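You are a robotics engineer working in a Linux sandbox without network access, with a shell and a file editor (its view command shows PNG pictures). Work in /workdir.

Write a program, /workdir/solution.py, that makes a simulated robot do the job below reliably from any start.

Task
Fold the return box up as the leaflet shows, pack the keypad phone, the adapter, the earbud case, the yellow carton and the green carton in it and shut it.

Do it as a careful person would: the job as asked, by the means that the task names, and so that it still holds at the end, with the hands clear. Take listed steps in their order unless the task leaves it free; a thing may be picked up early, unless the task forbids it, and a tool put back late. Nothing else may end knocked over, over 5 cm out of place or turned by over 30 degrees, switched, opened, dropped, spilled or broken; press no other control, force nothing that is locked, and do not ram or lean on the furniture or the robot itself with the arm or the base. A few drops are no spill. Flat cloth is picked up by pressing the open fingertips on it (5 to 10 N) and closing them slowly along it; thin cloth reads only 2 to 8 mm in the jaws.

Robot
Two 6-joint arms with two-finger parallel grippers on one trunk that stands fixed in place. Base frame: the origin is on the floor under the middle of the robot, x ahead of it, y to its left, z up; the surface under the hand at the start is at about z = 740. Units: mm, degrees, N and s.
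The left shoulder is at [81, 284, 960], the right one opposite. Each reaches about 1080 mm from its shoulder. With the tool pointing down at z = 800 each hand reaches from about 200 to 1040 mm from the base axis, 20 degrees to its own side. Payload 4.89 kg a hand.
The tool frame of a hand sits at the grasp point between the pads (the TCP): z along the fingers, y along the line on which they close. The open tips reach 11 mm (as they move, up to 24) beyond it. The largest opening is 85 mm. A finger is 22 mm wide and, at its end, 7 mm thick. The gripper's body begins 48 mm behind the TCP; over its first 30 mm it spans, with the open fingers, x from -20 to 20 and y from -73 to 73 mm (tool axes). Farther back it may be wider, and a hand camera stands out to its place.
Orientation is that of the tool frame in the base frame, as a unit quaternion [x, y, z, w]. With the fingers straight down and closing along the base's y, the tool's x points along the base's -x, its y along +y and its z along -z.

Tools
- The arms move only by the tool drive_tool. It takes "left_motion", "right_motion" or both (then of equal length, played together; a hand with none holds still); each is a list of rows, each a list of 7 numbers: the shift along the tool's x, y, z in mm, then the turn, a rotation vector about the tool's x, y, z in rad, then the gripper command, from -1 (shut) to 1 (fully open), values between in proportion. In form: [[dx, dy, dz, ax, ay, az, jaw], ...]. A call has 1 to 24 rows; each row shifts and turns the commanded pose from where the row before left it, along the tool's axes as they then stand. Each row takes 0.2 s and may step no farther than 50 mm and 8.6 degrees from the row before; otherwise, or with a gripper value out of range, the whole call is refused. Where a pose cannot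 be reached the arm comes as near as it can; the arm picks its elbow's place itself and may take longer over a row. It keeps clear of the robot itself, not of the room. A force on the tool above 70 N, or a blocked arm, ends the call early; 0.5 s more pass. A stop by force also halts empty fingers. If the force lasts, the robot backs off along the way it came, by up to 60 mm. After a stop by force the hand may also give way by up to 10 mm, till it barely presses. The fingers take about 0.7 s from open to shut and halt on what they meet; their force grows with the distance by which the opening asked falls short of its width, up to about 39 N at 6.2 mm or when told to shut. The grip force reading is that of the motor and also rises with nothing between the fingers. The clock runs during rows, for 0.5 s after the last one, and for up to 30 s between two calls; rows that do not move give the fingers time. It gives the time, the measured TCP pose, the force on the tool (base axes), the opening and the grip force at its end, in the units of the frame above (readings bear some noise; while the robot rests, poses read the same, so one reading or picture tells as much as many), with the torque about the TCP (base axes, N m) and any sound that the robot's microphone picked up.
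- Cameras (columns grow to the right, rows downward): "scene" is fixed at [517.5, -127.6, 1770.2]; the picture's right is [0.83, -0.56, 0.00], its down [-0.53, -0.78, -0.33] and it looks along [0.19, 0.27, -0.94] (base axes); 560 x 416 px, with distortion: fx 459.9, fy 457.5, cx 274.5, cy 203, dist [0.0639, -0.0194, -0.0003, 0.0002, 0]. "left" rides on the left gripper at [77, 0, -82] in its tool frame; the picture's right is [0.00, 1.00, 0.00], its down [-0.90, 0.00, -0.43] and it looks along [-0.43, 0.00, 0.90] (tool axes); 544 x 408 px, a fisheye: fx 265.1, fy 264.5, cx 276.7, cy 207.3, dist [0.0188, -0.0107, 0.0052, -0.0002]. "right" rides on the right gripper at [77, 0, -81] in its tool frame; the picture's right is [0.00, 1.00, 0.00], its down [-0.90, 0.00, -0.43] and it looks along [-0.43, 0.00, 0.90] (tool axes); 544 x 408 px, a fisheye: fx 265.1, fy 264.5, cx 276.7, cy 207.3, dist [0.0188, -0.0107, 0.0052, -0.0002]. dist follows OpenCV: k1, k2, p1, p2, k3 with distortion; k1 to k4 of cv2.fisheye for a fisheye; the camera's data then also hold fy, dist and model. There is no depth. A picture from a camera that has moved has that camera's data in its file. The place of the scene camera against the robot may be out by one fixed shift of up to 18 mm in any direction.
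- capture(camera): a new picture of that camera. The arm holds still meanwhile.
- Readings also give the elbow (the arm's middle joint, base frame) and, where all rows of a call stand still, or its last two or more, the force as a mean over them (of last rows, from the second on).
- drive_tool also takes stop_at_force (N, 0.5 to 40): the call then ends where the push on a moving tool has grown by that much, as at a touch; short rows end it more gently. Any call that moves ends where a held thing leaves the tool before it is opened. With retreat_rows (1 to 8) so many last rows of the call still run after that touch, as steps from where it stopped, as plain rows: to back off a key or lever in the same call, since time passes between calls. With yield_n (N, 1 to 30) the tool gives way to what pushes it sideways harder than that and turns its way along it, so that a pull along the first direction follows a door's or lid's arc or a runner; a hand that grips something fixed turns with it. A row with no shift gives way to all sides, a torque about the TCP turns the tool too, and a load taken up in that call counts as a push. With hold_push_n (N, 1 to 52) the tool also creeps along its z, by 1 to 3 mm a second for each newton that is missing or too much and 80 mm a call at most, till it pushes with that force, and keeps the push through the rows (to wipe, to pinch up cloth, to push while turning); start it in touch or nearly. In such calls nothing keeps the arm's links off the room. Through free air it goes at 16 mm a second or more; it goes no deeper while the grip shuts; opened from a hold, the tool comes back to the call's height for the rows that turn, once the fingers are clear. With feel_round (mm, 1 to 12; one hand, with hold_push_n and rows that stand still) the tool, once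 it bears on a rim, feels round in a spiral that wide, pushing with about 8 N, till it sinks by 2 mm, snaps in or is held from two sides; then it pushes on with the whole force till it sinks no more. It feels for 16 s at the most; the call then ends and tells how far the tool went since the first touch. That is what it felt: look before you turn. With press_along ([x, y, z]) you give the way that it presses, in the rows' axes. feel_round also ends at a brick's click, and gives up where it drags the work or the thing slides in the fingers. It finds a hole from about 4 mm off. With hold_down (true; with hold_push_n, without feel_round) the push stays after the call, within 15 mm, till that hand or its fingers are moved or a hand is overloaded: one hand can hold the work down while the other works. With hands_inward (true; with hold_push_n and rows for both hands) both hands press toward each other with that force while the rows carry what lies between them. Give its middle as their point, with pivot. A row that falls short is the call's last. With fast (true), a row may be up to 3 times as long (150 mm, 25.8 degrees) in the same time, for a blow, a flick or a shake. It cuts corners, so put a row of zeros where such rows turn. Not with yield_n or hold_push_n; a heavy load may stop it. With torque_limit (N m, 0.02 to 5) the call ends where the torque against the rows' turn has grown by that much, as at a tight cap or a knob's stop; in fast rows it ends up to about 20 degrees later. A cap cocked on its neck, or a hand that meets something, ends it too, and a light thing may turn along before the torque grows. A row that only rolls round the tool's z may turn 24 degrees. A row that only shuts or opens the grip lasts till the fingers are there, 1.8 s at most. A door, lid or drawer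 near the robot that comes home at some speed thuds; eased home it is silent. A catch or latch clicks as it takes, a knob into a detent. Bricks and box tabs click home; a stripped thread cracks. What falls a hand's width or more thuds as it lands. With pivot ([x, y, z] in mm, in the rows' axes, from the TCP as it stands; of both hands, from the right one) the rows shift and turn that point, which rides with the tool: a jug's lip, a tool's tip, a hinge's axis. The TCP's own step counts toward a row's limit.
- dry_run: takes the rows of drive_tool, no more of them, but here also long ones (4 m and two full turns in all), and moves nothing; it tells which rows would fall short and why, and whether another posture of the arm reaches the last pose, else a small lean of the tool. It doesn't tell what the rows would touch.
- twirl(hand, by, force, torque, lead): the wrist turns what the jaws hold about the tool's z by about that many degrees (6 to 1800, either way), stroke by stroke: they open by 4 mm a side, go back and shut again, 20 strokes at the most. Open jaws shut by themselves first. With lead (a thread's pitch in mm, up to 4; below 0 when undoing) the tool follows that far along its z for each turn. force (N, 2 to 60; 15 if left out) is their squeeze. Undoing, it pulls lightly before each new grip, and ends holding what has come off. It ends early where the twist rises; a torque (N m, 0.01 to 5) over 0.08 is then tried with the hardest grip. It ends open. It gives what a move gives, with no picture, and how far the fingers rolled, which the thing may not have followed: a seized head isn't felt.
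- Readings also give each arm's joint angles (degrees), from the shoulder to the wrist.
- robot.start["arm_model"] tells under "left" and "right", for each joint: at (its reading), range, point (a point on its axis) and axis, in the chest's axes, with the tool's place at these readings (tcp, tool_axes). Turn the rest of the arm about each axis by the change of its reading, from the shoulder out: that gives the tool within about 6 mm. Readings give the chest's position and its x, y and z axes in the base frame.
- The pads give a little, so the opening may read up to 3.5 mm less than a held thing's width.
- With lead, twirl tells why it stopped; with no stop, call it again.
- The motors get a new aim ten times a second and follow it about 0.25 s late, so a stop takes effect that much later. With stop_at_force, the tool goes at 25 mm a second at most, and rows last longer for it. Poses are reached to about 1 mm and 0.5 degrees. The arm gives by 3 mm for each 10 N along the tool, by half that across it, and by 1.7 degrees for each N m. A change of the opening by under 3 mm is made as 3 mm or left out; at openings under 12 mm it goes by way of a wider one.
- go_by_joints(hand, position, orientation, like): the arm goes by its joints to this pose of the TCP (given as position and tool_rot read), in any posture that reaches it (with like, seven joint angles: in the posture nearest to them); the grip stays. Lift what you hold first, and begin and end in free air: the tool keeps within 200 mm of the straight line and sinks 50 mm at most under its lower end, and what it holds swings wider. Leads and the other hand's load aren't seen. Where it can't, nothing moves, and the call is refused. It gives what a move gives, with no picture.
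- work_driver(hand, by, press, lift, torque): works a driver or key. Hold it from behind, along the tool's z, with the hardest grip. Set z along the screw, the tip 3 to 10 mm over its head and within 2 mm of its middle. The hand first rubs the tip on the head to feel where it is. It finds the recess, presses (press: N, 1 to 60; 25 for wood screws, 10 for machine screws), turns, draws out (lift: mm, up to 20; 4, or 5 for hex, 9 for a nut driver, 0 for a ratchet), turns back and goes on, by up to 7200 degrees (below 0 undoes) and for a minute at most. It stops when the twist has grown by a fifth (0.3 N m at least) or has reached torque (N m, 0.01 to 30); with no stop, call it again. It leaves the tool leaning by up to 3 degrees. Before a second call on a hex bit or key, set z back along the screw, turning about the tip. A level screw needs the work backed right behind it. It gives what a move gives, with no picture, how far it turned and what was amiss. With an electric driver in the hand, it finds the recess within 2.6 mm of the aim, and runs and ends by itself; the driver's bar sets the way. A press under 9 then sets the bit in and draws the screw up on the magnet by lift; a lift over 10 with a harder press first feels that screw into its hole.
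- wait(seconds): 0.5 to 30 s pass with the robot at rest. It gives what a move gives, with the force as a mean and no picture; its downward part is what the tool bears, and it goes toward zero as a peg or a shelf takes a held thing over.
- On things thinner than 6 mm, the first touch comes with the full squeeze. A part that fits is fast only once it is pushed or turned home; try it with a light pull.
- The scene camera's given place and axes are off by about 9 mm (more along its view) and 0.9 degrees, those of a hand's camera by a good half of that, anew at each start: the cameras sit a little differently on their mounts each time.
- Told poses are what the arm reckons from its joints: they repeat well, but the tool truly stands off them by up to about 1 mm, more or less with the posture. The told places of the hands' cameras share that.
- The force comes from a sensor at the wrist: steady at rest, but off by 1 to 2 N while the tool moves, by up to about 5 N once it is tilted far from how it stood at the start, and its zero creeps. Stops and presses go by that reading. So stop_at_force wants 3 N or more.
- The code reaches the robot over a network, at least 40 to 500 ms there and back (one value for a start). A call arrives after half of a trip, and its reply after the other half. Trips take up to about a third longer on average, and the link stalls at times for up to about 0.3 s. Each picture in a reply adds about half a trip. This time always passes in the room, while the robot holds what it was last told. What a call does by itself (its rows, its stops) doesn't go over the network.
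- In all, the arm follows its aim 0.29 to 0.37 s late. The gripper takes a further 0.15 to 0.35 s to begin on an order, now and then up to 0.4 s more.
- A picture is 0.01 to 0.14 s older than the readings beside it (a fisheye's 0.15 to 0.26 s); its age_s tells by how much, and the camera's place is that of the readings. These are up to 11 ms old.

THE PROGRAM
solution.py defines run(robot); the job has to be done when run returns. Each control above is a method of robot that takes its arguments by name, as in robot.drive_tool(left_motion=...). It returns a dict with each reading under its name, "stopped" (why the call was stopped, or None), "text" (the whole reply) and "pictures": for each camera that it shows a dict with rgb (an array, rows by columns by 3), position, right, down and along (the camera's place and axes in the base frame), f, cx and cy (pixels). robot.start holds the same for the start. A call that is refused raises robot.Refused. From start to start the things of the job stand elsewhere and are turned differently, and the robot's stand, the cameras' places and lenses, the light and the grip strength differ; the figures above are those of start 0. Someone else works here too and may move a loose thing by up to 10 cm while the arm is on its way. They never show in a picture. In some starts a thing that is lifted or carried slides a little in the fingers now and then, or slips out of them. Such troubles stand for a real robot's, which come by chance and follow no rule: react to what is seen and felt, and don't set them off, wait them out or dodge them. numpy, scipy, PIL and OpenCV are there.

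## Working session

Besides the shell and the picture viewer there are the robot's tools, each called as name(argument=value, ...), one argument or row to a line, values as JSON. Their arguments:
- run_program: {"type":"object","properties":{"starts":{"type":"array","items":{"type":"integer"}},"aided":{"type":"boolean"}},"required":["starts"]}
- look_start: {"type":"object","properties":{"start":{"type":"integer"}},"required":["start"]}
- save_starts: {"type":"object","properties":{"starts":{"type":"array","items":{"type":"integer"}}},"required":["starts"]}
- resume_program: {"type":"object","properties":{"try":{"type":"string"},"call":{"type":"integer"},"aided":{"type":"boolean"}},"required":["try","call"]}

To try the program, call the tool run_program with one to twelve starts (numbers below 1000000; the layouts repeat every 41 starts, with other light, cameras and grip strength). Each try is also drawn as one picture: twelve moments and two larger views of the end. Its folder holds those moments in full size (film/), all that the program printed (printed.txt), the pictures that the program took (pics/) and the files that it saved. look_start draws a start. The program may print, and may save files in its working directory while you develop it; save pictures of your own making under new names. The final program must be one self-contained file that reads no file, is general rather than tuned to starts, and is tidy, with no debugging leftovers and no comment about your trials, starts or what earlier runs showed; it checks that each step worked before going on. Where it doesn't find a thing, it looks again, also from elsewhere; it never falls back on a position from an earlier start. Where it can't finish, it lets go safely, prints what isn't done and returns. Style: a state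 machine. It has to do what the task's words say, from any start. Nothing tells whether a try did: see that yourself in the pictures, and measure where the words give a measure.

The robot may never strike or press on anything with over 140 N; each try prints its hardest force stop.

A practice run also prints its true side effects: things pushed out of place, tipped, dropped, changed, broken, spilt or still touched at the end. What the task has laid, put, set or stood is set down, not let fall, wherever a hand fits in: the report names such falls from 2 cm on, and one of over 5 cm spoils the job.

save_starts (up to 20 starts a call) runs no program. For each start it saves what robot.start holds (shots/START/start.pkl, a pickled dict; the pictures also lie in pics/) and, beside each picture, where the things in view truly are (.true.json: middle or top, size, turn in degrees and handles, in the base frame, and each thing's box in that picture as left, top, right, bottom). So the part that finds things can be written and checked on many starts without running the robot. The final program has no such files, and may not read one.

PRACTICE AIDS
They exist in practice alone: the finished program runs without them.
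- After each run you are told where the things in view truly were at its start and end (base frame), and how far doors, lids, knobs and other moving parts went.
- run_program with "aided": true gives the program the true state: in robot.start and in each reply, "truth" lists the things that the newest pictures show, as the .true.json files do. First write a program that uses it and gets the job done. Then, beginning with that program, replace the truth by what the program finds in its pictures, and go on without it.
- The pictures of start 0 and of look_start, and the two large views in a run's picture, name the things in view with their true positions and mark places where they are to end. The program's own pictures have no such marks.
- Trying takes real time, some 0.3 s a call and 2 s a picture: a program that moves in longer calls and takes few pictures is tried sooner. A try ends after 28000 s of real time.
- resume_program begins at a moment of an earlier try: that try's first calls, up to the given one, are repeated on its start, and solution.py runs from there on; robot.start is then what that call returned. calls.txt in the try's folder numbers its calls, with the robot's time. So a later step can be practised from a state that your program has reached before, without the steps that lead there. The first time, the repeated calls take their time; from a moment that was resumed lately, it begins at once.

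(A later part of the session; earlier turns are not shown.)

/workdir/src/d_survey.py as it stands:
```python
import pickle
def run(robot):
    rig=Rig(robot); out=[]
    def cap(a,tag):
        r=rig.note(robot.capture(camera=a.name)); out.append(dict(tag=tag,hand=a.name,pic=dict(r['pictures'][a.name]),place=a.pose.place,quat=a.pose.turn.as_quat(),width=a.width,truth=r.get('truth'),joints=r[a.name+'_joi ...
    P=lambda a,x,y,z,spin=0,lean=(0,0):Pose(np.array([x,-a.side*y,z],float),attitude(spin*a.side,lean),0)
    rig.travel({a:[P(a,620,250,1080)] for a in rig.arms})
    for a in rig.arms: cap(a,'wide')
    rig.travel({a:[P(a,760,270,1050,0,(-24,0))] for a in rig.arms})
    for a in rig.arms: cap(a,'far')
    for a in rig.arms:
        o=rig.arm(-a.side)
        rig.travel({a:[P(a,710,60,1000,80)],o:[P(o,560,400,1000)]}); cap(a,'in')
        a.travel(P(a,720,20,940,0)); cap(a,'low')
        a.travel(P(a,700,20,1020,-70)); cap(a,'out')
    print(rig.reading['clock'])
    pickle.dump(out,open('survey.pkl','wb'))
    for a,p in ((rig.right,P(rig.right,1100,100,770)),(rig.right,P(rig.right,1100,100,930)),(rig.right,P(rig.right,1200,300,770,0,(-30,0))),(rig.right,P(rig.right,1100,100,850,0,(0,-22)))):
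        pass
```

```bash
cd /workdir && cat lib0.py && cat prim.py
```

```text
import numpy as np, time
from scipy.spatial.transform import Rotation as Rot
np.set_printoptions(formatter={'float':lambda v:'%.1f'%v},linewidth=200)
H=('left','right')
def frame(z,y):
    z=np.array(z,float); z/=np.linalg.norm(z); y=np.array(y,float); y-=z*(y@z); y/=np.linalg.norm(y)
    return Rot.from_matrix(np.c_[np.cross(y,z),y,z])
class Bot:
    def __init__(s,robot):
        s.r=robot; s.last=robot.start; s.cmd={}; s.jaw={}; s.T={}; s.lines=[]
        for h in H:
            s.sync(h); s.jaw[h]=float(np.clip(s.last[h+'_gripper_width']/42.5-1,-1,1))
            if s.jaw[h]<-.95: s.jaw[h]=-1
            if s.jaw[h]>.95: s.jaw[h]=1
        s.note(s.last)
    def meas(s,h): return np.array(s.last[h+'_position'],float),Rot.from_quat(s.last[h+'_tool_rot'])
    def sync(s,h): s.cmd[h]=s.meas(h)
    def note(s,r):
        s.last=r; s.seen=[]
        for t in r.get('truth') or []: s.T[t['name'].replace('return box ','')]=t; s.seen.append(t['name'].replace('return box ',''))
    def out(s,*a):
        s.lines.append(' '.join(str(x) for x in a)); open('log.txt','w').write('\n'.join(s.lines)+'\n')
    def angles(s):
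        ab=lambda n:''.join(w[0] for w in n.split()).upper()
        b=s.T.get('return box')
        old=s.__dict__.setdefault('old',{}); new={ab(n):round(t['now']) for n,t in sorted(s.T.items()) if 'now' in t and n in s.seen}
        ch=' '.join(f'{k}={v}' for k,v in new.items() if abs(old.get(k,0)-v)>=1 and (abs(v)>1 or abs(old.get(k,0))>1)); old.update(new)
        return ch+(" b%.0f,%.0f,%.0f"%(*(s.B(b['centre'])[:2] if hasattr(s,'pb') else (0,0)),b['yaw'])+(f" tilt{b['tilt']}" if b['tilt'] else '') if b and 'return box' in s.seen else '')
    def boxframe(s):
        b=s.T['return box']; s.Rb=Rot.from_euler('z',b['yaw'],degrees=True); s.pb=np.array(b['centre'][:2]+[740.])
    def W(s,p): return s.pb+s.Rb.apply(p)
    def B(s,p): return s.Rb.inv().apply(np.array(p)-s.pb)
    def log(s,tag='',hands=H):
        r=s.last; o=f"[{r['clock']:.1f}] {tag}"
        for h in hands:
            p=np.array(r[h+'_position']); f=np.array(r[h+'_wrist_force'])
            if hasattr(s,'pb'): p=s.B(p); f=s.Rb.inv().apply(f)
            o+=f" {h[0]}:{p} F{f} w{r[h+'_gripper_width']:.0f}"+(f" g{r[h+'_grip_force']:.0f}" if r[h+'_grip_force']>3 else '')
        ex=[l[:(14 if 'as was asked' in l else 150)] for l in r['text'].split('\n') if not l.startswith(('clock','left_','right_','chest','left joints','right joints','truth'))]
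        s.out(o,s.angles(),' | '.join(ex)[:400])
    def go(s,tag='',step=45,ang=8,hold=0,**kw):
        """left/right: list of (p,R[,jaw]) waypoints; equal number when both"""
        W={h:kw.pop(h) for h in H if h in kw}
        W={h:(w if isinstance(w,list) else [w]) for h,w in W.items()}
        rows={h:[] for h in W}; cur={h:s.cmd[h] for h in W}
        for i in range(len(next(iter(W.values())))):
            n=1
            for h in W:
                p,R=W[h][i][:2]; p0,R0=cur[h]
                n=max(n,int(np.ceil(np.linalg.norm(p-p0)/step)),int(np.ceil(np.degrees((R0.inv()*R).magnitude())/ang)))
            for h in W:
                p,R=W[h][i][:2]; p0,R0=cur[h]; p=np.array(p,float)
                if len(W[h][i])>2: s.jaw[h]=W[h][i][2]
                rv=(R0.inv()*R).as_rotvec()
                for k in range(n):
                    Ri=R0*Rot.from_rotvec(rv*k/n)
                    rows[h].append([float(v) for v in list(Ri.inv().apply((p-p0)/n))+list(rv/n)+[s.jaw[h]]])
                cur[h]=(p,R)
        for h in W: rows[h]+=[[0.]*6+[s.jaw[h]]]*hold
        N=len(next(iter(rows.values())))
        for a in range(0,N,24):
            r=s.r.drive_tool(**{h+'_motion':rows[h][a:a+24] for h in W},**kw); s.note(r)
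            if r['stopped']: break
        for h in W:
            if r['stopped'] and "on the row's line" in r['stopped'] and len(W[h])==1 and np.linalg.norm(cur[h][0]-s.cmd[h][0])>.1:
                p0=s.cmd[h][0]; d=cur[h][0]-p0; t=(s.meas(h)[0]-p0)@d/(d@d)
                s.cmd[h]=(p0+t*d,s.cmd[h][1]*Rot.from_rotvec(t*(s.cmd[h][1].inv()*cur[h][1]).as_rotvec()))
            elif r['stopped'] or 'hold_push_n' in kw or 'out of reach' in r['text']: s.sync(h)
            else:
                s.cmd[h]=cur[h]
                if np.linalg.norm(r[h+'_wrist_force'])<3.5 and np.linalg.norm(s.meas(h)[0]-cur[h][0])>1.8: s.out('   resync',h,s.meas(h)[0]-cur[h][0]); s.sync(h)
        s.log(tag,list(W))
        if r['stopped'] and 'passed its limit' in r['stopped']: raise SystemExit
        return r
    def cap(s,c):
        r=s.r.capture(camera=c); s.note(r) if 'clock' in r and 'left_position' in r else None; s.out('   cap',c,s.angles()); return r
    def P(s,p,z=(0,0,-1),y=(-1,0,0),jaw=None,tip=(0,0,0)):
        R=s.Rb*frame(z,y); q=s.W(p)-R.apply(tip)
        return (q,R) if jaw is None else (q,R,jaw)

    def rel(s,h,d): return (s.cmd[h][0]+s.Rb.apply(d),s.cmd[h][1])
    def along(s,h,d): return [float(v) for v in s.cmd[h][1].inv().apply(s.Rb.apply(np.array(d,float)/np.linalg.norm(d)))]
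def tipz(w): return 24-(56.95-np.sqrt(57.15**2-(w/2-4.9)**2))*0.96
HAND={1:'right',-1:'left'}
rad=np.radians
def hold(b,sx,x=50,y=0,tilt=20,force=38):
    h=HAND[sx]; t=rad(tilt)
    Q=lambda z:b.P((sx*x,y,z),z=(-sx*np.sin(t),0,-np.cos(t)),y=(0,-sx,0),jaw=.5,tip=(11,0,17.6))
    b.go('hold above',**{h:[Q(70),Q(12)]})
    b.go('hold touch',**{h:Q(-5)},stop_at_force=4)
    b.go('hold',**{h:b.cmd[h]},hold=6,hold_push_n=force,hold_down=True,press_along=b.along(h,[0,0,-1]))
def unhold(b,sx,z=70):
    h=HAND[sx]; b.sync(h); T=b.rel(h,[0,0,z])
    if b.go('unhold',**{h:T})['stopped']: b.go('unhold',**{h:T})
def side(b,sx,top=158):
    h=HAND[sx]
    Q=lambda x,z:b.P((sx*x,0,z),y=(0,-sx,0),tip=(-11,0,24),jaw=-1)
    b.go('side above',**{h:[Q(168,70),Q(168,6)]})
    b.go('touch',**{h:Q(168,-8)},stop_at_force=3)
    z0=b.B(b.meas(h)[0])[2]-24
    b.go('in',**{h:Q(152,z0-.5)},stop_at_force=7)
    x0=sx*b.B(b.meas(h)[0])[0]-11-40.5
    b.out('hinge',x0,z0)
    L=40.5
    def arc(a):
        t=rad(a)
        if a<=90: return Q(x0+L*np.cos(t)+1.5*np.sin(t)-np.interp(a,[0,30,60],[4,3.5,0]),z0+min(L*np.sin(t)-.5-a/8,30))
        return Q(x0+32*np.cos(t)+1.5*np.sin(t),z0+1.5+32*np.sin(t)-1.5*np.cos(t))
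    b.go('arc',**{h:[arc(a) for a in (0,0,2,5,8,12,16,22,30)]})
    b.go('arc',**{h:[arc(a) for a in (40,50,60)]})
    b.go('arc',**{h:[arc(a) for a in (75,90,105,120,135,145,top)]})
    b.go('rel',**{h:[arc(a) for a in (140,120,100)]+[Q(128,35),Q(150,50)]})
def ear(b,sx,sy,top=158,z=12,dwell=0):
    h=HAND[sx]
    def Q(a,z,r=33):
        t=rad(a); d=np.array([-sx*np.sin(t),sy*np.cos(t)]); n=np.array([sx*np.cos(t),sy*np.sin(t)])
        c=np.array([sx*122.5,sy*57.2])+r*d+n*(1.4+11*abs(n[0])+7*abs(n[1]))
        return b.P((c[0],c[1],z),y=(0,-sx,0),tip=(0,0,24),jaw=-1)
    b.go('ear above',**{h:[Q(-45,55),Q(-45,z+10)]})
    b.go('ear',**{h:[Q(a,z+10*(a<0)) for a in list(range(-30,top-5,15))+[top]]},hold=dwell)
    b.go('rel',**{h:[Q(a,z) for a in (140,120,100,80,70)]+[Q(70,55)]})
def catch(b,h,Q,edge,want=7):
    """Q(u,z): pose with finger face at u along outward direction; returns edge position and table height"""
    b.go('above',**{h:[Q(edge+7,70),Q(edge+7,6)]})
    b.go('touch',**{h:Q(edge+7,-8)},stop_at_force=3)
    o=Q(0,0)[0]; u=Q(1,0)[0]-o
    z0=(b.meas(h)[0]-o)[2]
    f0=np.array(b.last[h+'_wrist_force'])
    c=edge-want/2.7-.3
    b.go('in',**{h:[Q(edge+7,z0-.6),Q(edge+2,z0-.6),Q(c,z0-.6)]},step=3)
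    for i in range(4):
        f=(np.array(b.last[h+'_wrist_force'])-f0)@u
        if f>want-2: break
        c-=2; b.go('in',**{h:Q(c,z0-.6)})
    return (b.meas(h)[0]-o)@u,z0,c
def chain(a,be,d):
    """point on the outer face of the inner wall, d from its hinge: (u outward, z)"""
    u=lambda t:np.array([np.cos(rad(t)),np.sin(rad(t))])
    return np.array([60.6,1.5])+41.1*u(a)+6.7*u(a+be/2)+d*u(a+be)+1.5*u(a+be-90)
def front1(b,x=25):
    h='right'
    Q=lambda u,z:b.P((x,-u,z),y=(-1,0,0),tip=(-11,0,24),jaw=-1)
    e,z0,c=catch(b,h,Q,146.5,7)
    def arc(a,be,slip,pre):
        p=chain(a,be,38.1); return Q(p[0]+e-146.5-pre,z0+p[1]-.5-slip)
    def face(a,be,d=27):
        p=chain(a,be,d); return Q(p[0]+e-146.5,z0+p[1])
    b.go('arc',**{h:[arc(*a) for a in ((1,1,0,3),(3,2,0,3),(5,3,0,3),(7,5,0,3),(10,7,0,3),(13,9,.5,3),(16,12,1,3),(18,14,1,3))]})
    b.go('dwell',**{h:b.cmd[h]},hold=12)
    b.go('back',**{h:[Q(155,38),Q(155,z0+1)]})
    b.go('in',**{h:[Q(c-.5,z0+1)]},step=4)
    S=6
    b.go('arc',**{h:[arc(*a) for a in ((7,3,S,3),(10,6,S,3),(13,9,S,3),(17,12,S,3),(21,16,S,3))]})
    b.go('arc',**{h:[arc(*a) for a in ((25,20,S,3),(28,26,S,3))]})
    b.go('arc',**{h:[arc(*a) for a in ((30,33,S+1,3),(31,42,S+3,2))]})
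    b.go('arc',**{h:[arc(*a) for a in ((31,50,11,1),(31,59,12,1))]})
    for a,be in ((32,75),(45,90),(60,95),(75,100),(90,105),(90,120)): b.go(f'face{a},{be}',**{h:face(a,be)})
    b.go('rel',**{h:[face(80,90),face(60,70),face(40,45),Q(140,75)]})
def two(b,h,x,lo,up):
    """pose of the open gripper whose pad tips lie at lo and up (Y,z)"""
    lo=np.array(lo,float); up=np.array(up,float); d=up-lo; w=np.linalg.norm(d); d/=w; m=(lo+up)/2
    sx=1 if h=='right' else -1
    return b.P((x,m[0],m[1]),z=(0,d[1],-d[0]),y=(0,-sx*d[0],-sx*d[1]),jaw=float(min(1,w/42.5-1)),tip=(0,0,tipz(min(w,85))))
def front2(b,x=25):
    h='right'; T=lambda lo,up:two(b,h,x,lo,up)
    b.go('pre',**{h:T((-170,50),(-135,85))})
    b.go('pre',**{h:T((-150,25),(-112,60))})
    for lo,up in (((-120,22),(-85,60)),((-100,22),(-65,58)),((-80,22),(-48,54)),((-63,22),(-30,46))):
        b.go('over',**{h:T(lo,up)})
    b.cap('scene'); b.cap('right')
    for be in (110,130,150,165,180):
        t=rad(be-90); up=np.array([-54,42.6])+24*np.array([np.cos(t),-np.sin(t)])+1.5*np.array([np.sin(t),np.cos(t)])
        b.go(f'roll{be}',**{h:T((-62.5,20),up)})
    b.cap('scene'); b.cap('right')
    b.go('pinch',**{h:b.cmd[h]+(-1,)})
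    b.go('open',**{h:b.cmd[h]+(0,)})
    b.go('up',**{h:b.rel(h,[0,0,80])})
def hold1(b,sx,x=55,y=10,tilt=20,force=38,cam=-1):
    """closed fingers, closing along X, leaning to own side"""
    h=HAND[sx]; t=rad(tilt)
    Q=lambda z:b.P((sx*x,y,z),z=(-sx*np.sin(t),0,-np.cos(t)),y=(cam,0,0),jaw=-1,tip=(0,7*sx*cam,24))
    b.go('hold above',**{h:[Q(70),Q(10)]})
    b.go('hold touch',**{h:Q(-8)},stop_at_force=4)
    b.go('hold',**{h:b.cmd[h]},hold=6,hold_push_n=force,hold_down=True,press_along=b.along(h,[0,0,-1]))
def front_side(b,sx=1,d=21,want=9):
    h=HAND[sx]
    Q=lambda x,u,z:b.P((sx*x,-u-7,z),y=(0,-sx,0),tip=(-11,0,24),jaw=-1)
    u0=chain(0,0,d)[0]
    e,z0,c=catch(b,h,lambda x,z:Q(x,u0,z),116.4,want)
    b.out('edge',e,z0,c)
    def arc(a):
        p=chain(a,np.interp(a,[0,10,25,55],[0,5,10,12]),d); return Q(c,p[0],z0+p[1]-.5)
    b.go('arc',**{h:[arc(a) for a in (1,3,5,8,12,16,20,25,30,37,45,52,60,68,76)]})
    b.go('arc',**{h:[arc(a) for a in (82,88)]})
    b.go('rel',**{h:[arc(a) for a in (80,70,60,50)]+[Q(130,120,60)]})
def roll(b,x=25,sx=1):
    h=HAND[sx]; T=lambda lo,up:two(b,h,x*sx,lo,up)
    e=np.array([1,1])/2**.5
    def face(a,be,w,d=26):
        p=chain(a,be,d); up=np.array([-p[0],p[1]])-e*np.interp(a+be,[125,145],[7,0])
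        return T(up-w*e,up)
    b.go('pre',**{h:[T((-165,70),(-155,80)),face(20,0,14)]})
    b.go('push',**{h:[face(*a) for a in ((40,0,14),(55,5,18),(70,10,24),(85,15,30),(90,30,36))]})
    b.go('push',**{h:[face(*a) for a in ((90,45,40),(90,60,42))]})
    b.go('push',**{h:[face(*a) for a in ((90,75,43),(90,90,43))]})
    b.cap('scene'); b.cap(h)
    for be in (110,130,150,165,180):
        p=chain(90,be,26)
        b.go(f'roll{be}',**{h:T((-62.5,np.interp(be,[90,180],[20,16])),(-p[0],p[1]))})
    b.cap('scene'); b.cap(h)
    b.go('pinch',**{h:b.cmd[h]+(-1,)})
    b.go('open',**{h:b.cmd[h]+(0,)})
    b.go('up',**{h:b.rel(h,[0,0,80])})
def brace(b,sx,y=10,force=38,xo=121.5,w=80,cam=1):
    """outer finger stands the side upright, inner finger presses the base"""
    h=HAND[sx]; j=w/42.5-1
    Q=lambda x,z:b.P((sx*(x-w/2),y,z),y=(cam,0,0),jaw=j,tip=(0,0,tipz(w)))
    b.go('brace above',**{h:[Q(143,70),Q(143,10)]})
    b.go('brace in',**{h:[Q(xo,10)]},step=8)
    b.go('brace touch',**{h:Q(xo,-8)},stop_at_force=4)
    b.go('brace',**{h:b.cmd[h]},hold=6,hold_push_n=force,hold_down=True,press_along=b.along(h,[0,0,-1]))
def chain3(a,w,i,d,push=0):
    """point on the outer face of the inner wall: (Y,z)"""
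    u=lambda t:np.array([-np.cos(rad(t)),np.sin(rad(t))])
    return np.array([-60.6,1.5])+41.1*u(a)+6.7*u(a+w)+d*u(a+w+i)+(1.5-push)*u(a+w+i-90)
def roll(b,x=40,sx=1,d=27):
    h=HAND[sx]; T=lambda lo,up:two(b,h,x*sx,lo,up)
    e=np.array([1,1])/2**.5
    def face(a,w,i,op,push=0):
        up=chain3(a,w,i,d+np.interp(a+w+i,[125,145],[3,0]),push)-e*np.interp(a+w+i,[125,145],[7,0])
        return T(up-op*e,up)
    b.go('pre',**{h:[T((-165,70),(-155,80)),face(20,0,0,14)]})
    b.go('push',**{h:[face(*a) for a in ((40,0,0,14),(55,3,2,18),(70,6,4,24),(85,8,7,30,1),(90,20,10,36,2),(90,35,12,38,2),(90,50,12,40,2))]})
    def fold(a,w,i,push,zl=18):
        return T((-62.1-(zl-1.5)*np.tan(rad(90-a))-.5,zl),chain3(a,w,i,d,push))
    for a in ((89,65,12,3),(87,80,12,3),(86,84,14,3),(87,86,22,3),(87,88,35,3),(88,88,50,3),(88,90,65,3),(89,90,80,3),(90,90,90,1)):
        b.go(f'fold{a}',**{h:fold(*a)})
    b.cap('scene'); b.cap(h)
    b.go('pinch',**{h:b.cmd[h]+(-1,)})
    b.go('open',**{h:b.cmd[h]+(0,)})
    b.go('up',**{h:b.rel(h,[0,0,80])})
def start_no():
    import os,re
    return int(re.search(r'start(\d+)',os.getcwd()).group(1))
def side(b,sx,top=135,force=0,dwell=0,r=34):
    h=HAND[sx]
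    Q=lambda x,z:b.P((sx*x,0,z),y=(0,-sx,0),tip=(-11,0,24),jaw=-1)
    e,z0,c=catch(b,h,Q,161.8,9)
    x0=121.6; L=40.2; pre=161.8-c
    def arc(a):
        t=rad(a)
        if a<=90: return Q(x0+L*np.cos(t)+1.5*np.sin(t)-pre*np.interp(a,[0,30,60],[1,.9,0]),z0+min(L*np.sin(t)-.5-a/8,30))
        return Q(x0+r*np.cos(t)+1.5*np.sin(t),z0+1.5+r*np.sin(t)-1.5*np.cos(t))
    b.go('arc',**{h:[arc(a) for a in (0,2,5,8,12,16,22,30,40,50,60)]})
    b.go('arc',**{h:[arc(a) for a in (75,90,105,120,top)]})
    if force:
        b.go('press',**{h:[arc(top+10)]})
        b.go('press',**{h:b.cmd[h]},hold=6,hold_push_n=force,hold_down=True)
        b.note(b.r.wait(seconds=dwell)); b.log('dwell',[h])
    b.sync(h); T=[arc(a) for a in (135,120,100)]+[Q(128,45),Q(150,60)]
    if b.go('rel',**{h:T})['stopped']: b.go('rel',**{h:T})
def ear(b,sx,sy,top=158,z=14,dwell=0):
    h=HAND[sx]
    def Q(a,z,r=33):
        t=rad(a); d=np.array([-sx*np.sin(t),sy*np.cos(t)]); n=np.array([sx*np.cos(t),sy*np.sin(t)])
        c=np.array([sx*121.6,sy*57.2])+r*d+n*(1.4+11*abs(n[0])+7*abs(n[1]))
        return b.P((c[0],c[1],z),y=(0,-sx,0),tip=(0,0,24),jaw=-1)
    b.go('ear above',**{h:[Q(-75,55),Q(-75,22)]})
    b.go('ear',**{h:[Q(a,22 if a<0 else z) for a in list(range(-60,top-5,15))+[top]]},hold=dwell)
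    b.go('rel',**{h:[Q(a,z) for a in (140,120,100,80,70)]+[Q(70,55)]})
def roll(b,x=40,sx=1,d=27):
    h=HAND[sx]; T=lambda lo,up:two(b,h,x*sx,lo,up)
    e=np.array([1,1])/2**.5
    def face(a,w,i,op,push=0):
        up=chain3(a,w,i,d+np.interp(a+w+i,[125,145],[3,0]),push)-e*np.interp(a+w+i,[125,145],[7,0])
        return T(up-op*e,up)
    b.go('pre',**{h:[T((-165,70),(-155,80)),face(20,0,0,14)]})
    b.go('push',**{h:[face(*a) for a in ((40,0,0,14),(55,3,2,18),(70,6,4,24),(85,8,7,30,1),(90,20,10,36,2),(90,35,12,38,2),(90,50,12,40,2))]})
    def fold(a,w,i,push,zl=18):
        return T((-62.1-(zl-1.5)*np.tan(rad(90-a))-.5,zl),chain3(a,w,i,d,push))
    for a in ((87,65,12,3),(85,80,12,3),(86,84,14,3),(87,86,22,3),(87,88,35,3),(88,88,50,3),(88,90,65,3),(89,90,80,3),(90,90,90,1)):
        b.go(f'fold{a}',**{h:fold(*a)})
    b.cap('scene'); b.cap(h)
    b.go('pinch',**{h:b.cmd[h]+(-1,)})
    b.go('open',**{h:b.cmd[h]+(0,)})
    b.go('up',**{h:b.rel(h,[0,0,80])})
def roll(b,x=40,sx=1,d=27):
    h=HAND[sx]; T=lambda lo,up:two(b,h,x*sx,lo,up)
    e=np.array([1,1])/2**.5
    def face(a,w,i,op,push=0):
        up=chain3(a,w,i,d+np.interp(a+w+i,[125,145],[3,0]),push)-e*np.interp(a+w+i,[125,145],[7,0])
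        return T(up-op*e,up)
    b.go('pre',**{h:[T((-165,70),(-155,80)),face(20,0,0,14)]})
    b.go('push',**{h:[face(*a) for a in ((40,0,0,14),(55,3,2,18),(70,6,4,24),(85,8,7,30,1),(90,20,10,36,2),(90,35,12,38,2),(89,50,12,40,2))]})
    def fold(a,w,i,push,zl=20):
        return T((-62.1-(zl-1.5)*np.tan(rad(90-max(a,87)))-.5,zl),chain3(a,w,i,d,push))
    for a in ((85,65,12,3),(83,84,12,3),(83,90,18,3),(85,90,30,3),(86,90,42,3),(87,90,52,3)):
        b.go(f'fold{a}',**{h:fold(*a)})
    for w in (24,19,14,9):
        b.go(f'close{w}',**{h:T((-62.6,22),(-62.6+w,22))},hold=2)
    b.go('pinch',**{h:b.cmd[h]+(-1,)})
    b.cap('scene'); b.cap(h)
    b.go('open',**{h:b.cmd[h]+(-.3,)})
    b.go('up',**{h:b.rel(h,[0,0,80])})
def press_at(b,h,x,y,tilt=20,force=38,lean=None):
    """closed fingers on the card at (x,y), wrist leaning along lean"""
    lean=np.array(lean if lean is not None else (1 if h=='right' else -1,0),float); lean/=np.linalg.norm(lean); t=rad(tilt)
    sx=1 if lean[0]>0 else -1
    z=(-lean[0]*np.sin(t),-lean[1]*np.sin(t),-np.cos(t))
    Q=lambda zz:b.P((x,y,zz),z=z,y=(-sx*lean[0],-sx*lean[1],0),jaw=-1,tip=(0,-7*sx,24))
    b.go('hold above',**{h:[Q(70),Q(10)]})
    b.go('hold touch',**{h:Q(-8)},stop_at_force=4)
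    b.go('hold',**{h:b.cmd[h]},hold=6,hold_push_n=force,hold_down=True,press_along=b.along(h,[0,0,-1]))
def fold_flat(b,h,hinge,out,L,want,cam=1,top=160,force=15,dwell=3):
    hinge=np.array(hinge,float); o=np.array(out,float); r=L-6
    Q=lambda u,z:b.P((*(hinge+u*o),z),y=(cam*o[1],-cam*o[0],0),tip=(-11*cam,0,24),jaw=-1)
    e,z0,c=catch(b,h,Q,L,want); pre=L-c
    def arc(a):
        t=rad(a)
        if a<=90: return Q(L*np.cos(t)+1.5*np.sin(t)-pre*np.interp(a,[0,30,60],[1,.9,0]),z0+min(L*np.sin(t)-.5-a/8*L/40,L*.75))
        return Q(r*np.cos(t)+1.5*np.sin(t),z0+1.5+r*np.sin(t)-1.5*np.cos(t))
    b.go('arc',**{h:[arc(a) for a in (0,2,5,8,12,16,22,30)]})
    b.go('arc',**{h:[arc(a) for a in (40,50,60)]})
    b.go('arc',**{h:[arc(a) for a in (75,90,105,120,135,150,top)]})
    b.go('press',**{h:[arc(180)]},hold=int(dwell*5))
    T=[arc(a) for a in (150,135,120,100)]+[Q(8,45)]
    b.go('rel',**{h:T})
def drag(b,h,d,x=40):
    sx=1 if h=='right' else -1
    Q=lambda z,j:b.P((x*sx,-57.3,z),y=(0,-sx,0),jaw=j,tip=(0,0,24))
    b.go('above',**{h:[Q(70,-.3),Q(12,-.3)]})
    b.go('grip',**{h:Q(12,-1)})
    b.go('drag',**{h:b.rel(h,d)},step=15)
    b.go('open',**{h:b.cmd[h]+(-.3,)})
    b.go('up',**{h:b.rel(h,[0,0,70])})
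def back_up(b,sx=1,Yg=168,top=92,dwell=15):
    h=HAND[sx]
    def Q(a,j,dz=0):
        t=rad(a); u,v=Yg-60.6,20.5; k=rad(a*60/90)
        return b.P((sx*114.5,60.6+u*np.cos(t)-v*np.sin(t),1.5+u*np.sin(t)+v*np.cos(t)+dz),z=(0,np.sin(k),-np.cos(k)),jaw=j,tip=(0,0,12))
    b.go('above',**{h:[Q(0,-.3,60),Q(0,-.3)]})
    b.go('grip',**{h:Q(0,-1)})
    for aa in ((5,10,20,30),(40,50,60),(70,80,88),(top,)):
        b.go('raise',**{h:[Q(a,-1) for a in aa]})
    b.go('dwell',**{h:b.cmd[h]},hold=dwell)
    b.cap('scene')
    b.go('back',**{h:[Q(a,-1) for a in (80,70,60)]})
    b.go('open',**{h:Q(60,-.4)})
    b.go('away',**{h:[b.rel(h,[0,-30,40]),b.rel(h,[0,-30,100])]})
def lidpt(a,l,d):
    u=lambda t:np.array([np.cos(rad(t)),np.sin(rad(t))])
    return np.array([60.6,1.5])+41*u(a)+d*u(a+l)+1.5*u(a+l-90)
def press_top(b,h,x,tilt=50,force=25):
    t=rad(tilt)
    Q=lambda zz:b.P((x,-57.3,zz),z=(0,np.sin(t),-np.cos(t)),y=(0,np.cos(t),np.sin(t)) if h=='left' else (0,-np.cos(t),-np.sin(t)),jaw=-1,tip=(0,-7 if h=='left' else 7,24))
    b.go('hold above',**{h:[Q(100),Q(55)]})
    b.go('hold touch',**{h:Q(35)},stop_at_force=4)
    b.go('hold',**{h:b.cmd[h]},hold=6,hold_push_n=force,hold_down=True,press_along=b.along(h,[0,0,-1]))
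def shut(b,x=50):
    h='right'
    Q=lambda p,dz=0:b.P((x,p[0],p[1]+dz),z=(-.35,0,-.93),jaw=-1,tip=(11,-7,24))
    b.go('behind',**{h:[Q((100,160)),Q((190,140)),Q((190,80))]})
    b.go('push',**{h:[Q(lidpt(a,0,111),-15) for a in (45,55,65,75,85)]})
    b.go('push',**{h:[Q(lidpt(90,l,95)) for l in (0,10,20)]})
    b.go('push',**{h:[Q(lidpt(90,l,90)) for l in (30,40,50)]})
    b.cap('scene')
    b.go('push',**{h:[Q(lidpt(90,l,90)) for l in (60,)]})
    b.sync('left'); b.go('off',left=[b.rel('left',[0,-10,25]),b.rel('left',[-100,-60,60])])
    for l in (66,72,78,84,88,91):
        b.go('push',**{h:[Q(lidpt(90,l,90))]})
    b.cap('scene')
    b.go('dwell',**{h:b.cmd[h]},hold=20)
    b.go('up',**{h:b.rel(h,[0,0,10])})
    b.go('up',**{h:b.rel(h,[0,0,100])})
    b.cap('scene'); b.cap('right')
def horn(b,x=-55,tilt=22,force=20,over=-48.5):
    h='left'; t=rad(tilt)
    Q=lambda zz:b.P((x,over,zz),z=(0,np.sin(t),-np.cos(t)),jaw=-1,tip=(-11,0,24))
    b.go('hold above',**{h:[Q(100),Q(60)]})
    b.go('hold touch',**{h:Q(40)},stop_at_force=4)
    b.go('hold',**{h:b.cmd[h]},hold=6,hold_push_n=force,hold_down=True,press_along=b.along(h,[0,0,-1]))
def shut(b,x=60):
    h='right'
    Q=lambda p,dz=0:b.P((x,p[0],p[1]+dz),z=(-.35,0,-.93),jaw=-1,tip=(11,-7,24))
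    b.go('behind',**{h:[Q((100,160)),Q((190,140)),Q((190,80))]})
    b.go('push',**{h:[Q(lidpt(a,0,111),-15) for a in (45,55,65,75,85)]})
    b.go('push',**{h:[Q(lidpt(90,l,95)) for l in (0,10,20)]+[Q(lidpt(90,l,90)) for l in (30,40,50,60)]})
    for l in (66,70,74,78,82):
        b.go('push',**{h:[Q(lidpt(90,l,90))]})
        if b.last['right_wrist_force'][2]>20: return
    b.cap('scene'); b.cap('left')
    b.sync('left'); b.go('off',left=[b.rel('left',[0,-10,25]),b.rel('left',[-100,-60,60])])
    for l in (85,88,90,92,94):
        b.go('push',**{h:[Q(lidpt(90,l,90))]})
        if b.last['right_wrist_force'][2]>20: break
    b.cap('scene')
    b.go('dwell',**{h:b.cmd[h]},hold=20)
    for i in range(4): b.go('up',**{h:b.rel(h,[0,1,5])})
    b.cap('scene'); b.cap('right')
def fold_flat(b,h,hinge,out,L,want,cam=1,top=180,dwell=3):
    hinge=np.array(hinge,float); o=np.array(out,float); r=L-6
    Q=lambda u,z:b.P((*(hinge+u*o),z),y=(cam*o[1],-cam*o[0],0),tip=(-11*cam,0,24),jaw=-1)
    e,z0,c=catch(b,h,Q,L,want); pre=L-c
    def arc(a):
        t=rad(a)
        if a<=90: return Q(L*np.cos(t)+1.5*np.sin(t)-pre*np.interp(a,[0,30,60],[1,.9,0]),z0+min(L*np.sin(t)-.5-a/8*L/40,L*.75))
        return Q(r*np.cos(t)+1.5*np.sin(t),z0+1.5+r*np.sin(t)-1.5*np.cos(t))
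    b.go('arc',**{h:[arc(a) for a in (0,2,5,8,12,16,22,30,40,50,60)]})
    b.go('arc',**{h:[arc(a) for a in (75,90,105,120,135,150,160) if a<top]+[arc(top)]},hold=int(dwell*5))
    T=[arc(a) for a in (150,135,120,100) if a<top]+[Q(8,45)]
    b.go('rel',**{h:T})
def top_hold(b,h,x,tilt=30,force=20):
    t=rad(tilt)
    Q=lambda zz:b.P((x,-52,zz),z=(0,np.sin(t),-np.cos(t)),jaw=-1,tip=(-11,0,24))
    b.go('hold above',**{h:[Q(100),Q(60)]})
    b.go('hold touch',**{h:Q(40)},stop_at_force=4)
    b.go('hold',**{h:b.cmd[h]},hold=6,hold_push_n=force,hold_down=True,press_along=b.along(h,[0,0,-1]))
def back_up(b,sx=1,Yg=168,top=90,dwell=10):
    h=HAND[sx]
    def Q(a,j,dz=0,x=116):
        t=rad(a); u,v=Yg-60.6,20.5; k=rad(a*60/90)
        return b.P((sx*x,60.6+u*np.cos(t)-v*np.sin(t),1.5+u*np.sin(t)+v*np.cos(t)+dz),z=(0,np.sin(k),-np.cos(k)),jaw=j,tip=(0,0,12))
    b.go('above',**{h:[Q(0,-.3,60),Q(0,-.3)]})
    b.go('grip',**{h:Q(0,-1)})
    b.go('raise',**{h:[Q(a,-1) for a in (5,10,20,30,40,50,60,70,80,top)]})
    b.go('dwell',**{h:b.cmd[h]},hold=dwell)
    b.cap('scene')
    b.go('back',**{h:[Q(a,-1) for a in (80,70,60)]})
    b.go('open',**{h:Q(60,-.4)})
    b.go('nudge',**{h:[Q(53,-.4),Q(53,-.4,x=98),Q(53,-.4)]})
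    b.go('away',**{h:[b.rel(h,[0,-30,40]),b.rel(h,[0,-30,100])]})
def shut(b,x=50,d=30):
    h='right'
    Q=lambda p,dz=0:b.P((x,p[0],p[1]+dz),z=(-.35,0,-.93),jaw=-1,tip=(11,-7,24))
    b.go('behind',**{h:[Q((100,190)),Q((185,170)),Q((185,90))]})
    b.go('push',**{h:[Q(lidpt(a,0,111),-15) for a in (55,65,75,85)]})
    b.go('push',**{h:[Q(lidpt(90,l,dd)) for l,dd in ((0,95),(10,80),(20,60),(30,40))]})
    b.go('push',**{h:[Q(lidpt(90,l,dd),-1) for l,dd in ((40,d),(50,d))]})
    b.sync('left'); b.go('off',left=[b.rel('left',[0,-10,25]),b.rel('left',[0,-40,35])])
    b.go('push',**{h:[Q(lidpt(90,l,dd),-2) for l,dd in ((58,d),(65,d))]})
    b.cap('scene'); b.cap('left')
    t=rad(10)
    T=lambda y,z:b.P((-45,y,z),z=(.25,np.sin(t),-np.cos(t)),jaw=-1,tip=(-11,0,24))
    b.go('pre',left=[T(-85,62)])
    for y,z in ((-68,62),(-63,55),(-57,51),(-51,51),(-45,51)):
        b.go('tuck',left=T(y,z))
    b.cap('scene'); b.cap('left')
    for l in (70,75,80,84):
        b.go('push',**{h:[Q(lidpt(90,l,d),-3)]})
        if b.last['right_wrist_force'][2]>25: return
    b.go('off',left=[b.rel('left',[0,-30,10]),b.rel('left',[-100,-60,60])])
    b.go('up',**{h:b.rel(h,[0,0,40])})
    b.cap('scene')
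    b.go('over',**{h:Q(lidpt(90,70,90))})
    for l in (80,85,90,93,96):
        b.go('push',**{h:[Q(lidpt(90,l,90))]})
        if b.last['right_wrist_force'][2]>15: break
    b.go('up',**{h:b.rel(h,[0,0,100])})
    b.note(b.r.wait(seconds=5)); b.cap('scene'); b.cap('right')
def shut(b,x=10,xl=-15):
    h='right'; la=rad(20)
    def Q(p,dz=0,t=0,tip=11):
        R=b.Rb*Rot.from_euler('x',-t,degrees=True)*frame((-np.sin(la),0,-np.cos(la)),(-1,0,0))
        return (b.W((x,p[0],p[1]+dz))-R.apply((tip,-7,24)),R,-1)
    b.go('behind',**{h:[Q((100,190)),Q((185,170)),Q((185,85))]})
    b.go('push',**{h:[Q(lidpt(a,0,111),-15) for a in (55,65,75,85)]})
    b.go('push',**{h:[Q(lidpt(90,l,dd)) for l,dd in ((0,95),(10,90),(20,85),(30,80),(40,80),(50,80),(60,80))]})
    b.go('slide',**{h:[Q(lidpt(90,60,dd),-1,t) for dd,t in ((60,10),(40,20),(25,28),(17,28))]})
    b.go('press',**{h:b.cmd[h]},hold=6,hold_push_n=22,hold_down=True,press_along=b.along(h,[0,0,-1]))
    b.sync('left'); b.go('off',left=[b.rel('left',[0,-15,15]),b.rel('left',[0,-40,25])])
    def turn(a):
        b.sync(h); p,R=b.cmd[h]; c=b.W((x,60.6,42.5)); r=Rot.from_rotvec(b.Rb.apply([rad(a),0,0]))
        b.go('turn',**{h:(c+r.apply(p-c),r*R)},ang=3,hold=2,hold_push_n=22,hold_down=True,press_along=b.along(h,[0,0,-1]))
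    turn(5)
    b.cap('scene'); b.cap('left')
    t=rad(12)
    T=lambda y,z:b.P((xl,y,z),z=(.35,np.sin(t),-np.cos(t)),jaw=-1,tip=(-11,7,24))
    b.go('pre',left=[T(-85,62)])
    for y,z in ((-68,62),(-63,55),(-57,51),(-51,51),(-45,51)):
        b.go('tuck',left=T(y,z))
    b.cap('scene'); b.cap('left')
    turn(6); turn(6); turn(5)
    b.go('off',left=[b.rel('left',[0,-30,10]),b.rel('left',[-100,-60,60])])
    turn(8)
    unhold(b,1)
    b.note(b.r.wait(seconds=5)); b.cap('scene'); b.cap('right')
def shut2(b,x=5,xl=0,d=40):
    h='right'; la=rad(22)
    def Q(p,dz=0,t=0,tip=11):
        R=b.Rb*Rot.from_euler('x',-t,degrees=True)*frame((-np.sin(la),0,-np.cos(la)),(-1,0,0))
        return (b.W((x,p[0],p[1]+dz))-R.apply((tip,-7,24)),R,-1)
    b.go('slide',**{h:[Q(lidpt(90,l,dd),dz,t) for l,dd,dz,t in ((60,60,-1,5),(62,d,-3,12))]})
    b.sync('left'); b.go('off',left=[b.rel('left',[0,-15,15]),b.rel('left',[0,-40,25])])
    b.go('down',**{h:Q(lidpt(90,67,d),-3,12)})
    b.cap('scene'); b.cap('left')
    t=rad(4)
    T=lambda y,z:b.P((xl,y,z),z=(.4,np.sin(t),-.92),jaw=-1,tip=(-11,7,24))
    b.go('pre',left=[T(-85,61)])
    for y,z in ((-68,61),(-62,54),(-56,49),(-50,48),(-43,48)):
        b.go('tuck',left=T(y,z))
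    b.cap('scene'); b.cap('left')
    for dz in (-6,-10,-14,-18,-22):
        b.go('down',**{h:Q(lidpt(90,67,d),dz,12)})
    b.go('off',left=[b.rel('left',[0,-30,10]),b.rel('left',[-100,-60,60])])
    b.go('up',**{h:b.rel(h,[0,0,10])})
    b.go('up',**{h:b.rel(h,[0,0,10])})
    b.go('up',**{h:b.rel(h,[0,0,30])})
    b.go('over',**{h:Q(lidpt(90,70,90))})
    for l in (80,85,90,93,96):
        b.go('push',**{h:[Q(lidpt(90,l,90))]})
        if b.last['right_wrist_force'][2]>15: break
    b.go('up',**{h:b.rel(h,[0,0,100])})
    b.note(b.r.wait(seconds=5)); b.cap('scene'); b.cap('right')
```

```bash
cd /workdir && cat vis0.py mont.py last.sh && cat src/a_base.py src/d_survey.py > solution.py && ls runs | tail -3 && cat shots/0/pics/*scene.true.json | head -c 2500
```

```text
import numpy as np,cv2,json
def load(path):
    c=json.load(open(path+'.json')); c={k:(np.array(v) if isinstance(v,list) else v) for k,v in c.items()}
    c['rgb']=cv2.imread(path+'.png')[:,:,::-1].copy(); return c
def project(c,P):
    d=np.asarray(P,float)-c['position']; x=d@c['right']; y=d@c['down']; z=d@c['along']; k=c['dist']
    if c['model']=='fisheye':
        r=np.hypot(x,y)+1e-9; t=np.arctan2(r,z); s=t*(1+k[0]*t**2+k[1]*t**4+k[2]*t**6+k[3]*t**8)/r; u,v=x*s,y*s
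    else:
        x=x/z;y=y/z;r2=x*x+y*y;s=1+k[0]*r2+k[1]*r2**2+k[4]*r2**3
        u=x*s+2*k[2]*x*y+k[3]*(r2+2*x*x); v=y*s+k[2]*(r2+2*y*y)+2*k[3]*x*y
    return np.stack([c['f']*u+c['cx'],c['fy']*v+c['cy']],-1)
def ortho(c,pb,yaw,xr,yr,res,z):
    X,Y=np.meshgrid(np.arange(xr[0],xr[1],res),np.arange(yr[1],yr[0],-res)); a=np.radians(yaw)
    P=np.stack([pb[0]+X*np.cos(a)-Y*np.sin(a),pb[1]+X*np.sin(a)+Y*np.cos(a),0*X+z],-1)
    uv=project(c,P).astype(np.float32)
    return cv2.remap(c['rgb'],uv[...,0],uv[...,1],cv2.INTER_CUBIC)
import cv2,numpy as np,sys,glob,os
# mont.py [rundir|last] pattern... ; montage of pics
a=sys.argv[1:]
d=a[0] if a and a[0].startswith('runs') else sorted(glob.glob('runs/*'))[-1]
a=[x for x in a if not x.startswith('runs')]
sc=1.0; cols=3
for x in list(a):
    if x.startswith('x'): sc=float(x[1:]); a.remove(x)
    elif x.startswith('c') and x[1:].isdigit(): cols=int(x[1:]); a.remove(x)
fs=[]
for p in (a or ['*']):
    if p=='film': fs+=sorted(glob.glob(d+'/film/*.png'))
    else: fs+=[f for f in sorted(glob.glob(f'{d}/pics/{p}*.png')) if p!='*' or '/000_' not in f]
ims=[]
for f in fs:
    im=cv2.imread(f)
    if 'left' in f or 'right' in f: im=cv2.rotate(im,cv2.ROTATE_180)
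    im=cv2.resize(im,(int(544*sc),int(408*sc)),interpolation=cv2.INTER_CUBIC if sc>1 else cv2.INTER_AREA)
    cv2.putText(im,os.path.basename(f)[:-4],(5,18),0,.6,(0,255,255),2); ims.append(im)
while len(ims)%cols: ims.append(np.zeros_like(ims[0]))
cv2.imwrite('v/a.png',np.vstack([np.hstack(ims[i:i+cols]) for i in range(0,len(ims),cols)]))
print(d,len(fs))
for d in $(ls -d /workdir/runs/* | tail -${1:-1}); do echo $d; cat $(find $d -name log.txt) | cut -c1-260; done
031_start21
032_start21
033_start21
{"time_s": 0.0, "things": [{"name": "return box", "centre": [745.0, 21.0, 741.0], "size": [243.0, 121.0, 3.0], "yaw": -62.0, "tilt": 0, "foot_top_z": [740.0, 743.0], "box": [257, 209, 377, 302]}, {"name": "keypad phone", "centre": [725.0, -237.0, 748.0], "size": [44.0, 98.0, 17.0], "yaw": -172.0, "tilt": 0, "foot_top_z": [740.0, 757.0], "box": [360, 333, 407, 382]}, {"name": "return box inside", "top": [747.0, 22.0, 743.0], "size": [216.0, 84.0], "yaw": -62.0}, {"name": "adapter", "centre": [917.0, 323.0, 749.0], "size": [36.0, 44.0, 18.0], "yaw": 62.0, "tilt": 0, "foot_top_z": [740.0, 758.0], "box": [292, 111, 311, 129]}, {"name": "earbud case", "centre": [616.0, 369.0, 749.0], "size": [48.0, 42.0, 18.0], "yaw": 32.0, "tilt": 0, "foot_top_z": [740.0, 758.0], "box": [180, 156, 201, 178]}, {"name": "yellow carton", "centre": [919.0, -208.0, 749.0], "size": [38.0, 72.0, 18.0], "yaw": -59.0, "tilt": 0, "foot_top_z": [740.0, 758.0], "box": [428, 275, 458, 313]}, {"name": "green carton", "centre": [785.0, 379.0, 748.0], "size": [38.0, 56.0, 17.0], "yaw": 162.0, "tilt": 0, "foot_top_z": [740.0, 757.0], "box": [236, 117, 256, 142]}, {"name": "return box right front ear", "centre": [740.0, -143.0, 741.0], "handles": [[721.0, -149.0, 741.0]], "moves": "turns", "axis": [-0.48, 0.88, 0.0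], "pivot": [763.0, -132.0, 741.0], "now": 0.0, "shut_open": [90.0, 0.0], "box": [347, 301, 372, 329]}, {"name": "return box inner wall", "centre": [632.0, -40.0, 741.0], "handles": [[621.0, -46.0, 741.0]], "moves": "turns", "axis": [-0.48, 0.88, 0.0], "pivot": [650.0, -31.0, 741.0], "now": -0.0, "shut_open": [90.0, 0.0], "box": [242, 272, 345, 337]}, {"name": "return box wall top", "centre": [653.0, -29.0, 741.0], "moves": "turns", "axis": [-0.48, 0.88, 0.0], "pivot": [656.0, -28.0, 741.0], "now": -0.0, "shut_open": [90.0, 0.0], "box": [249, 269, 346, 320]}, {"name": "return box front wall", "centre": [674.0, -18.0, 741.0], "moves": "turns", "axis": [-0.48, 0.88, 0.0], "pivot": [692.0, -8.0, 741.0], "now": -0.0, "shut_open": [90.0, 0.0], "box": [249, 253, 355, 320]}, {"name": "return box right side", "centre": [813.0, -104.0, 741.0], "moves": "turns", "axis": [-0.88, -0.48, 0.0], "pivot": [803.0, -86.0, 741.0], "now": 0.0, "shut_open": [90.0, 0.0], "box": [355, 255, 393, 309]}, {"name": "return box left back ear", "centre": [748.0, 184.0, 741.0], "handles": [[767.0, 185.0, 741.0]], "moves": "turns", "axis": [0.48, -0.88, 0.0], "pivot": [727.0, 174.0, 741.0], "now": 0.0, "shut_open": 
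```

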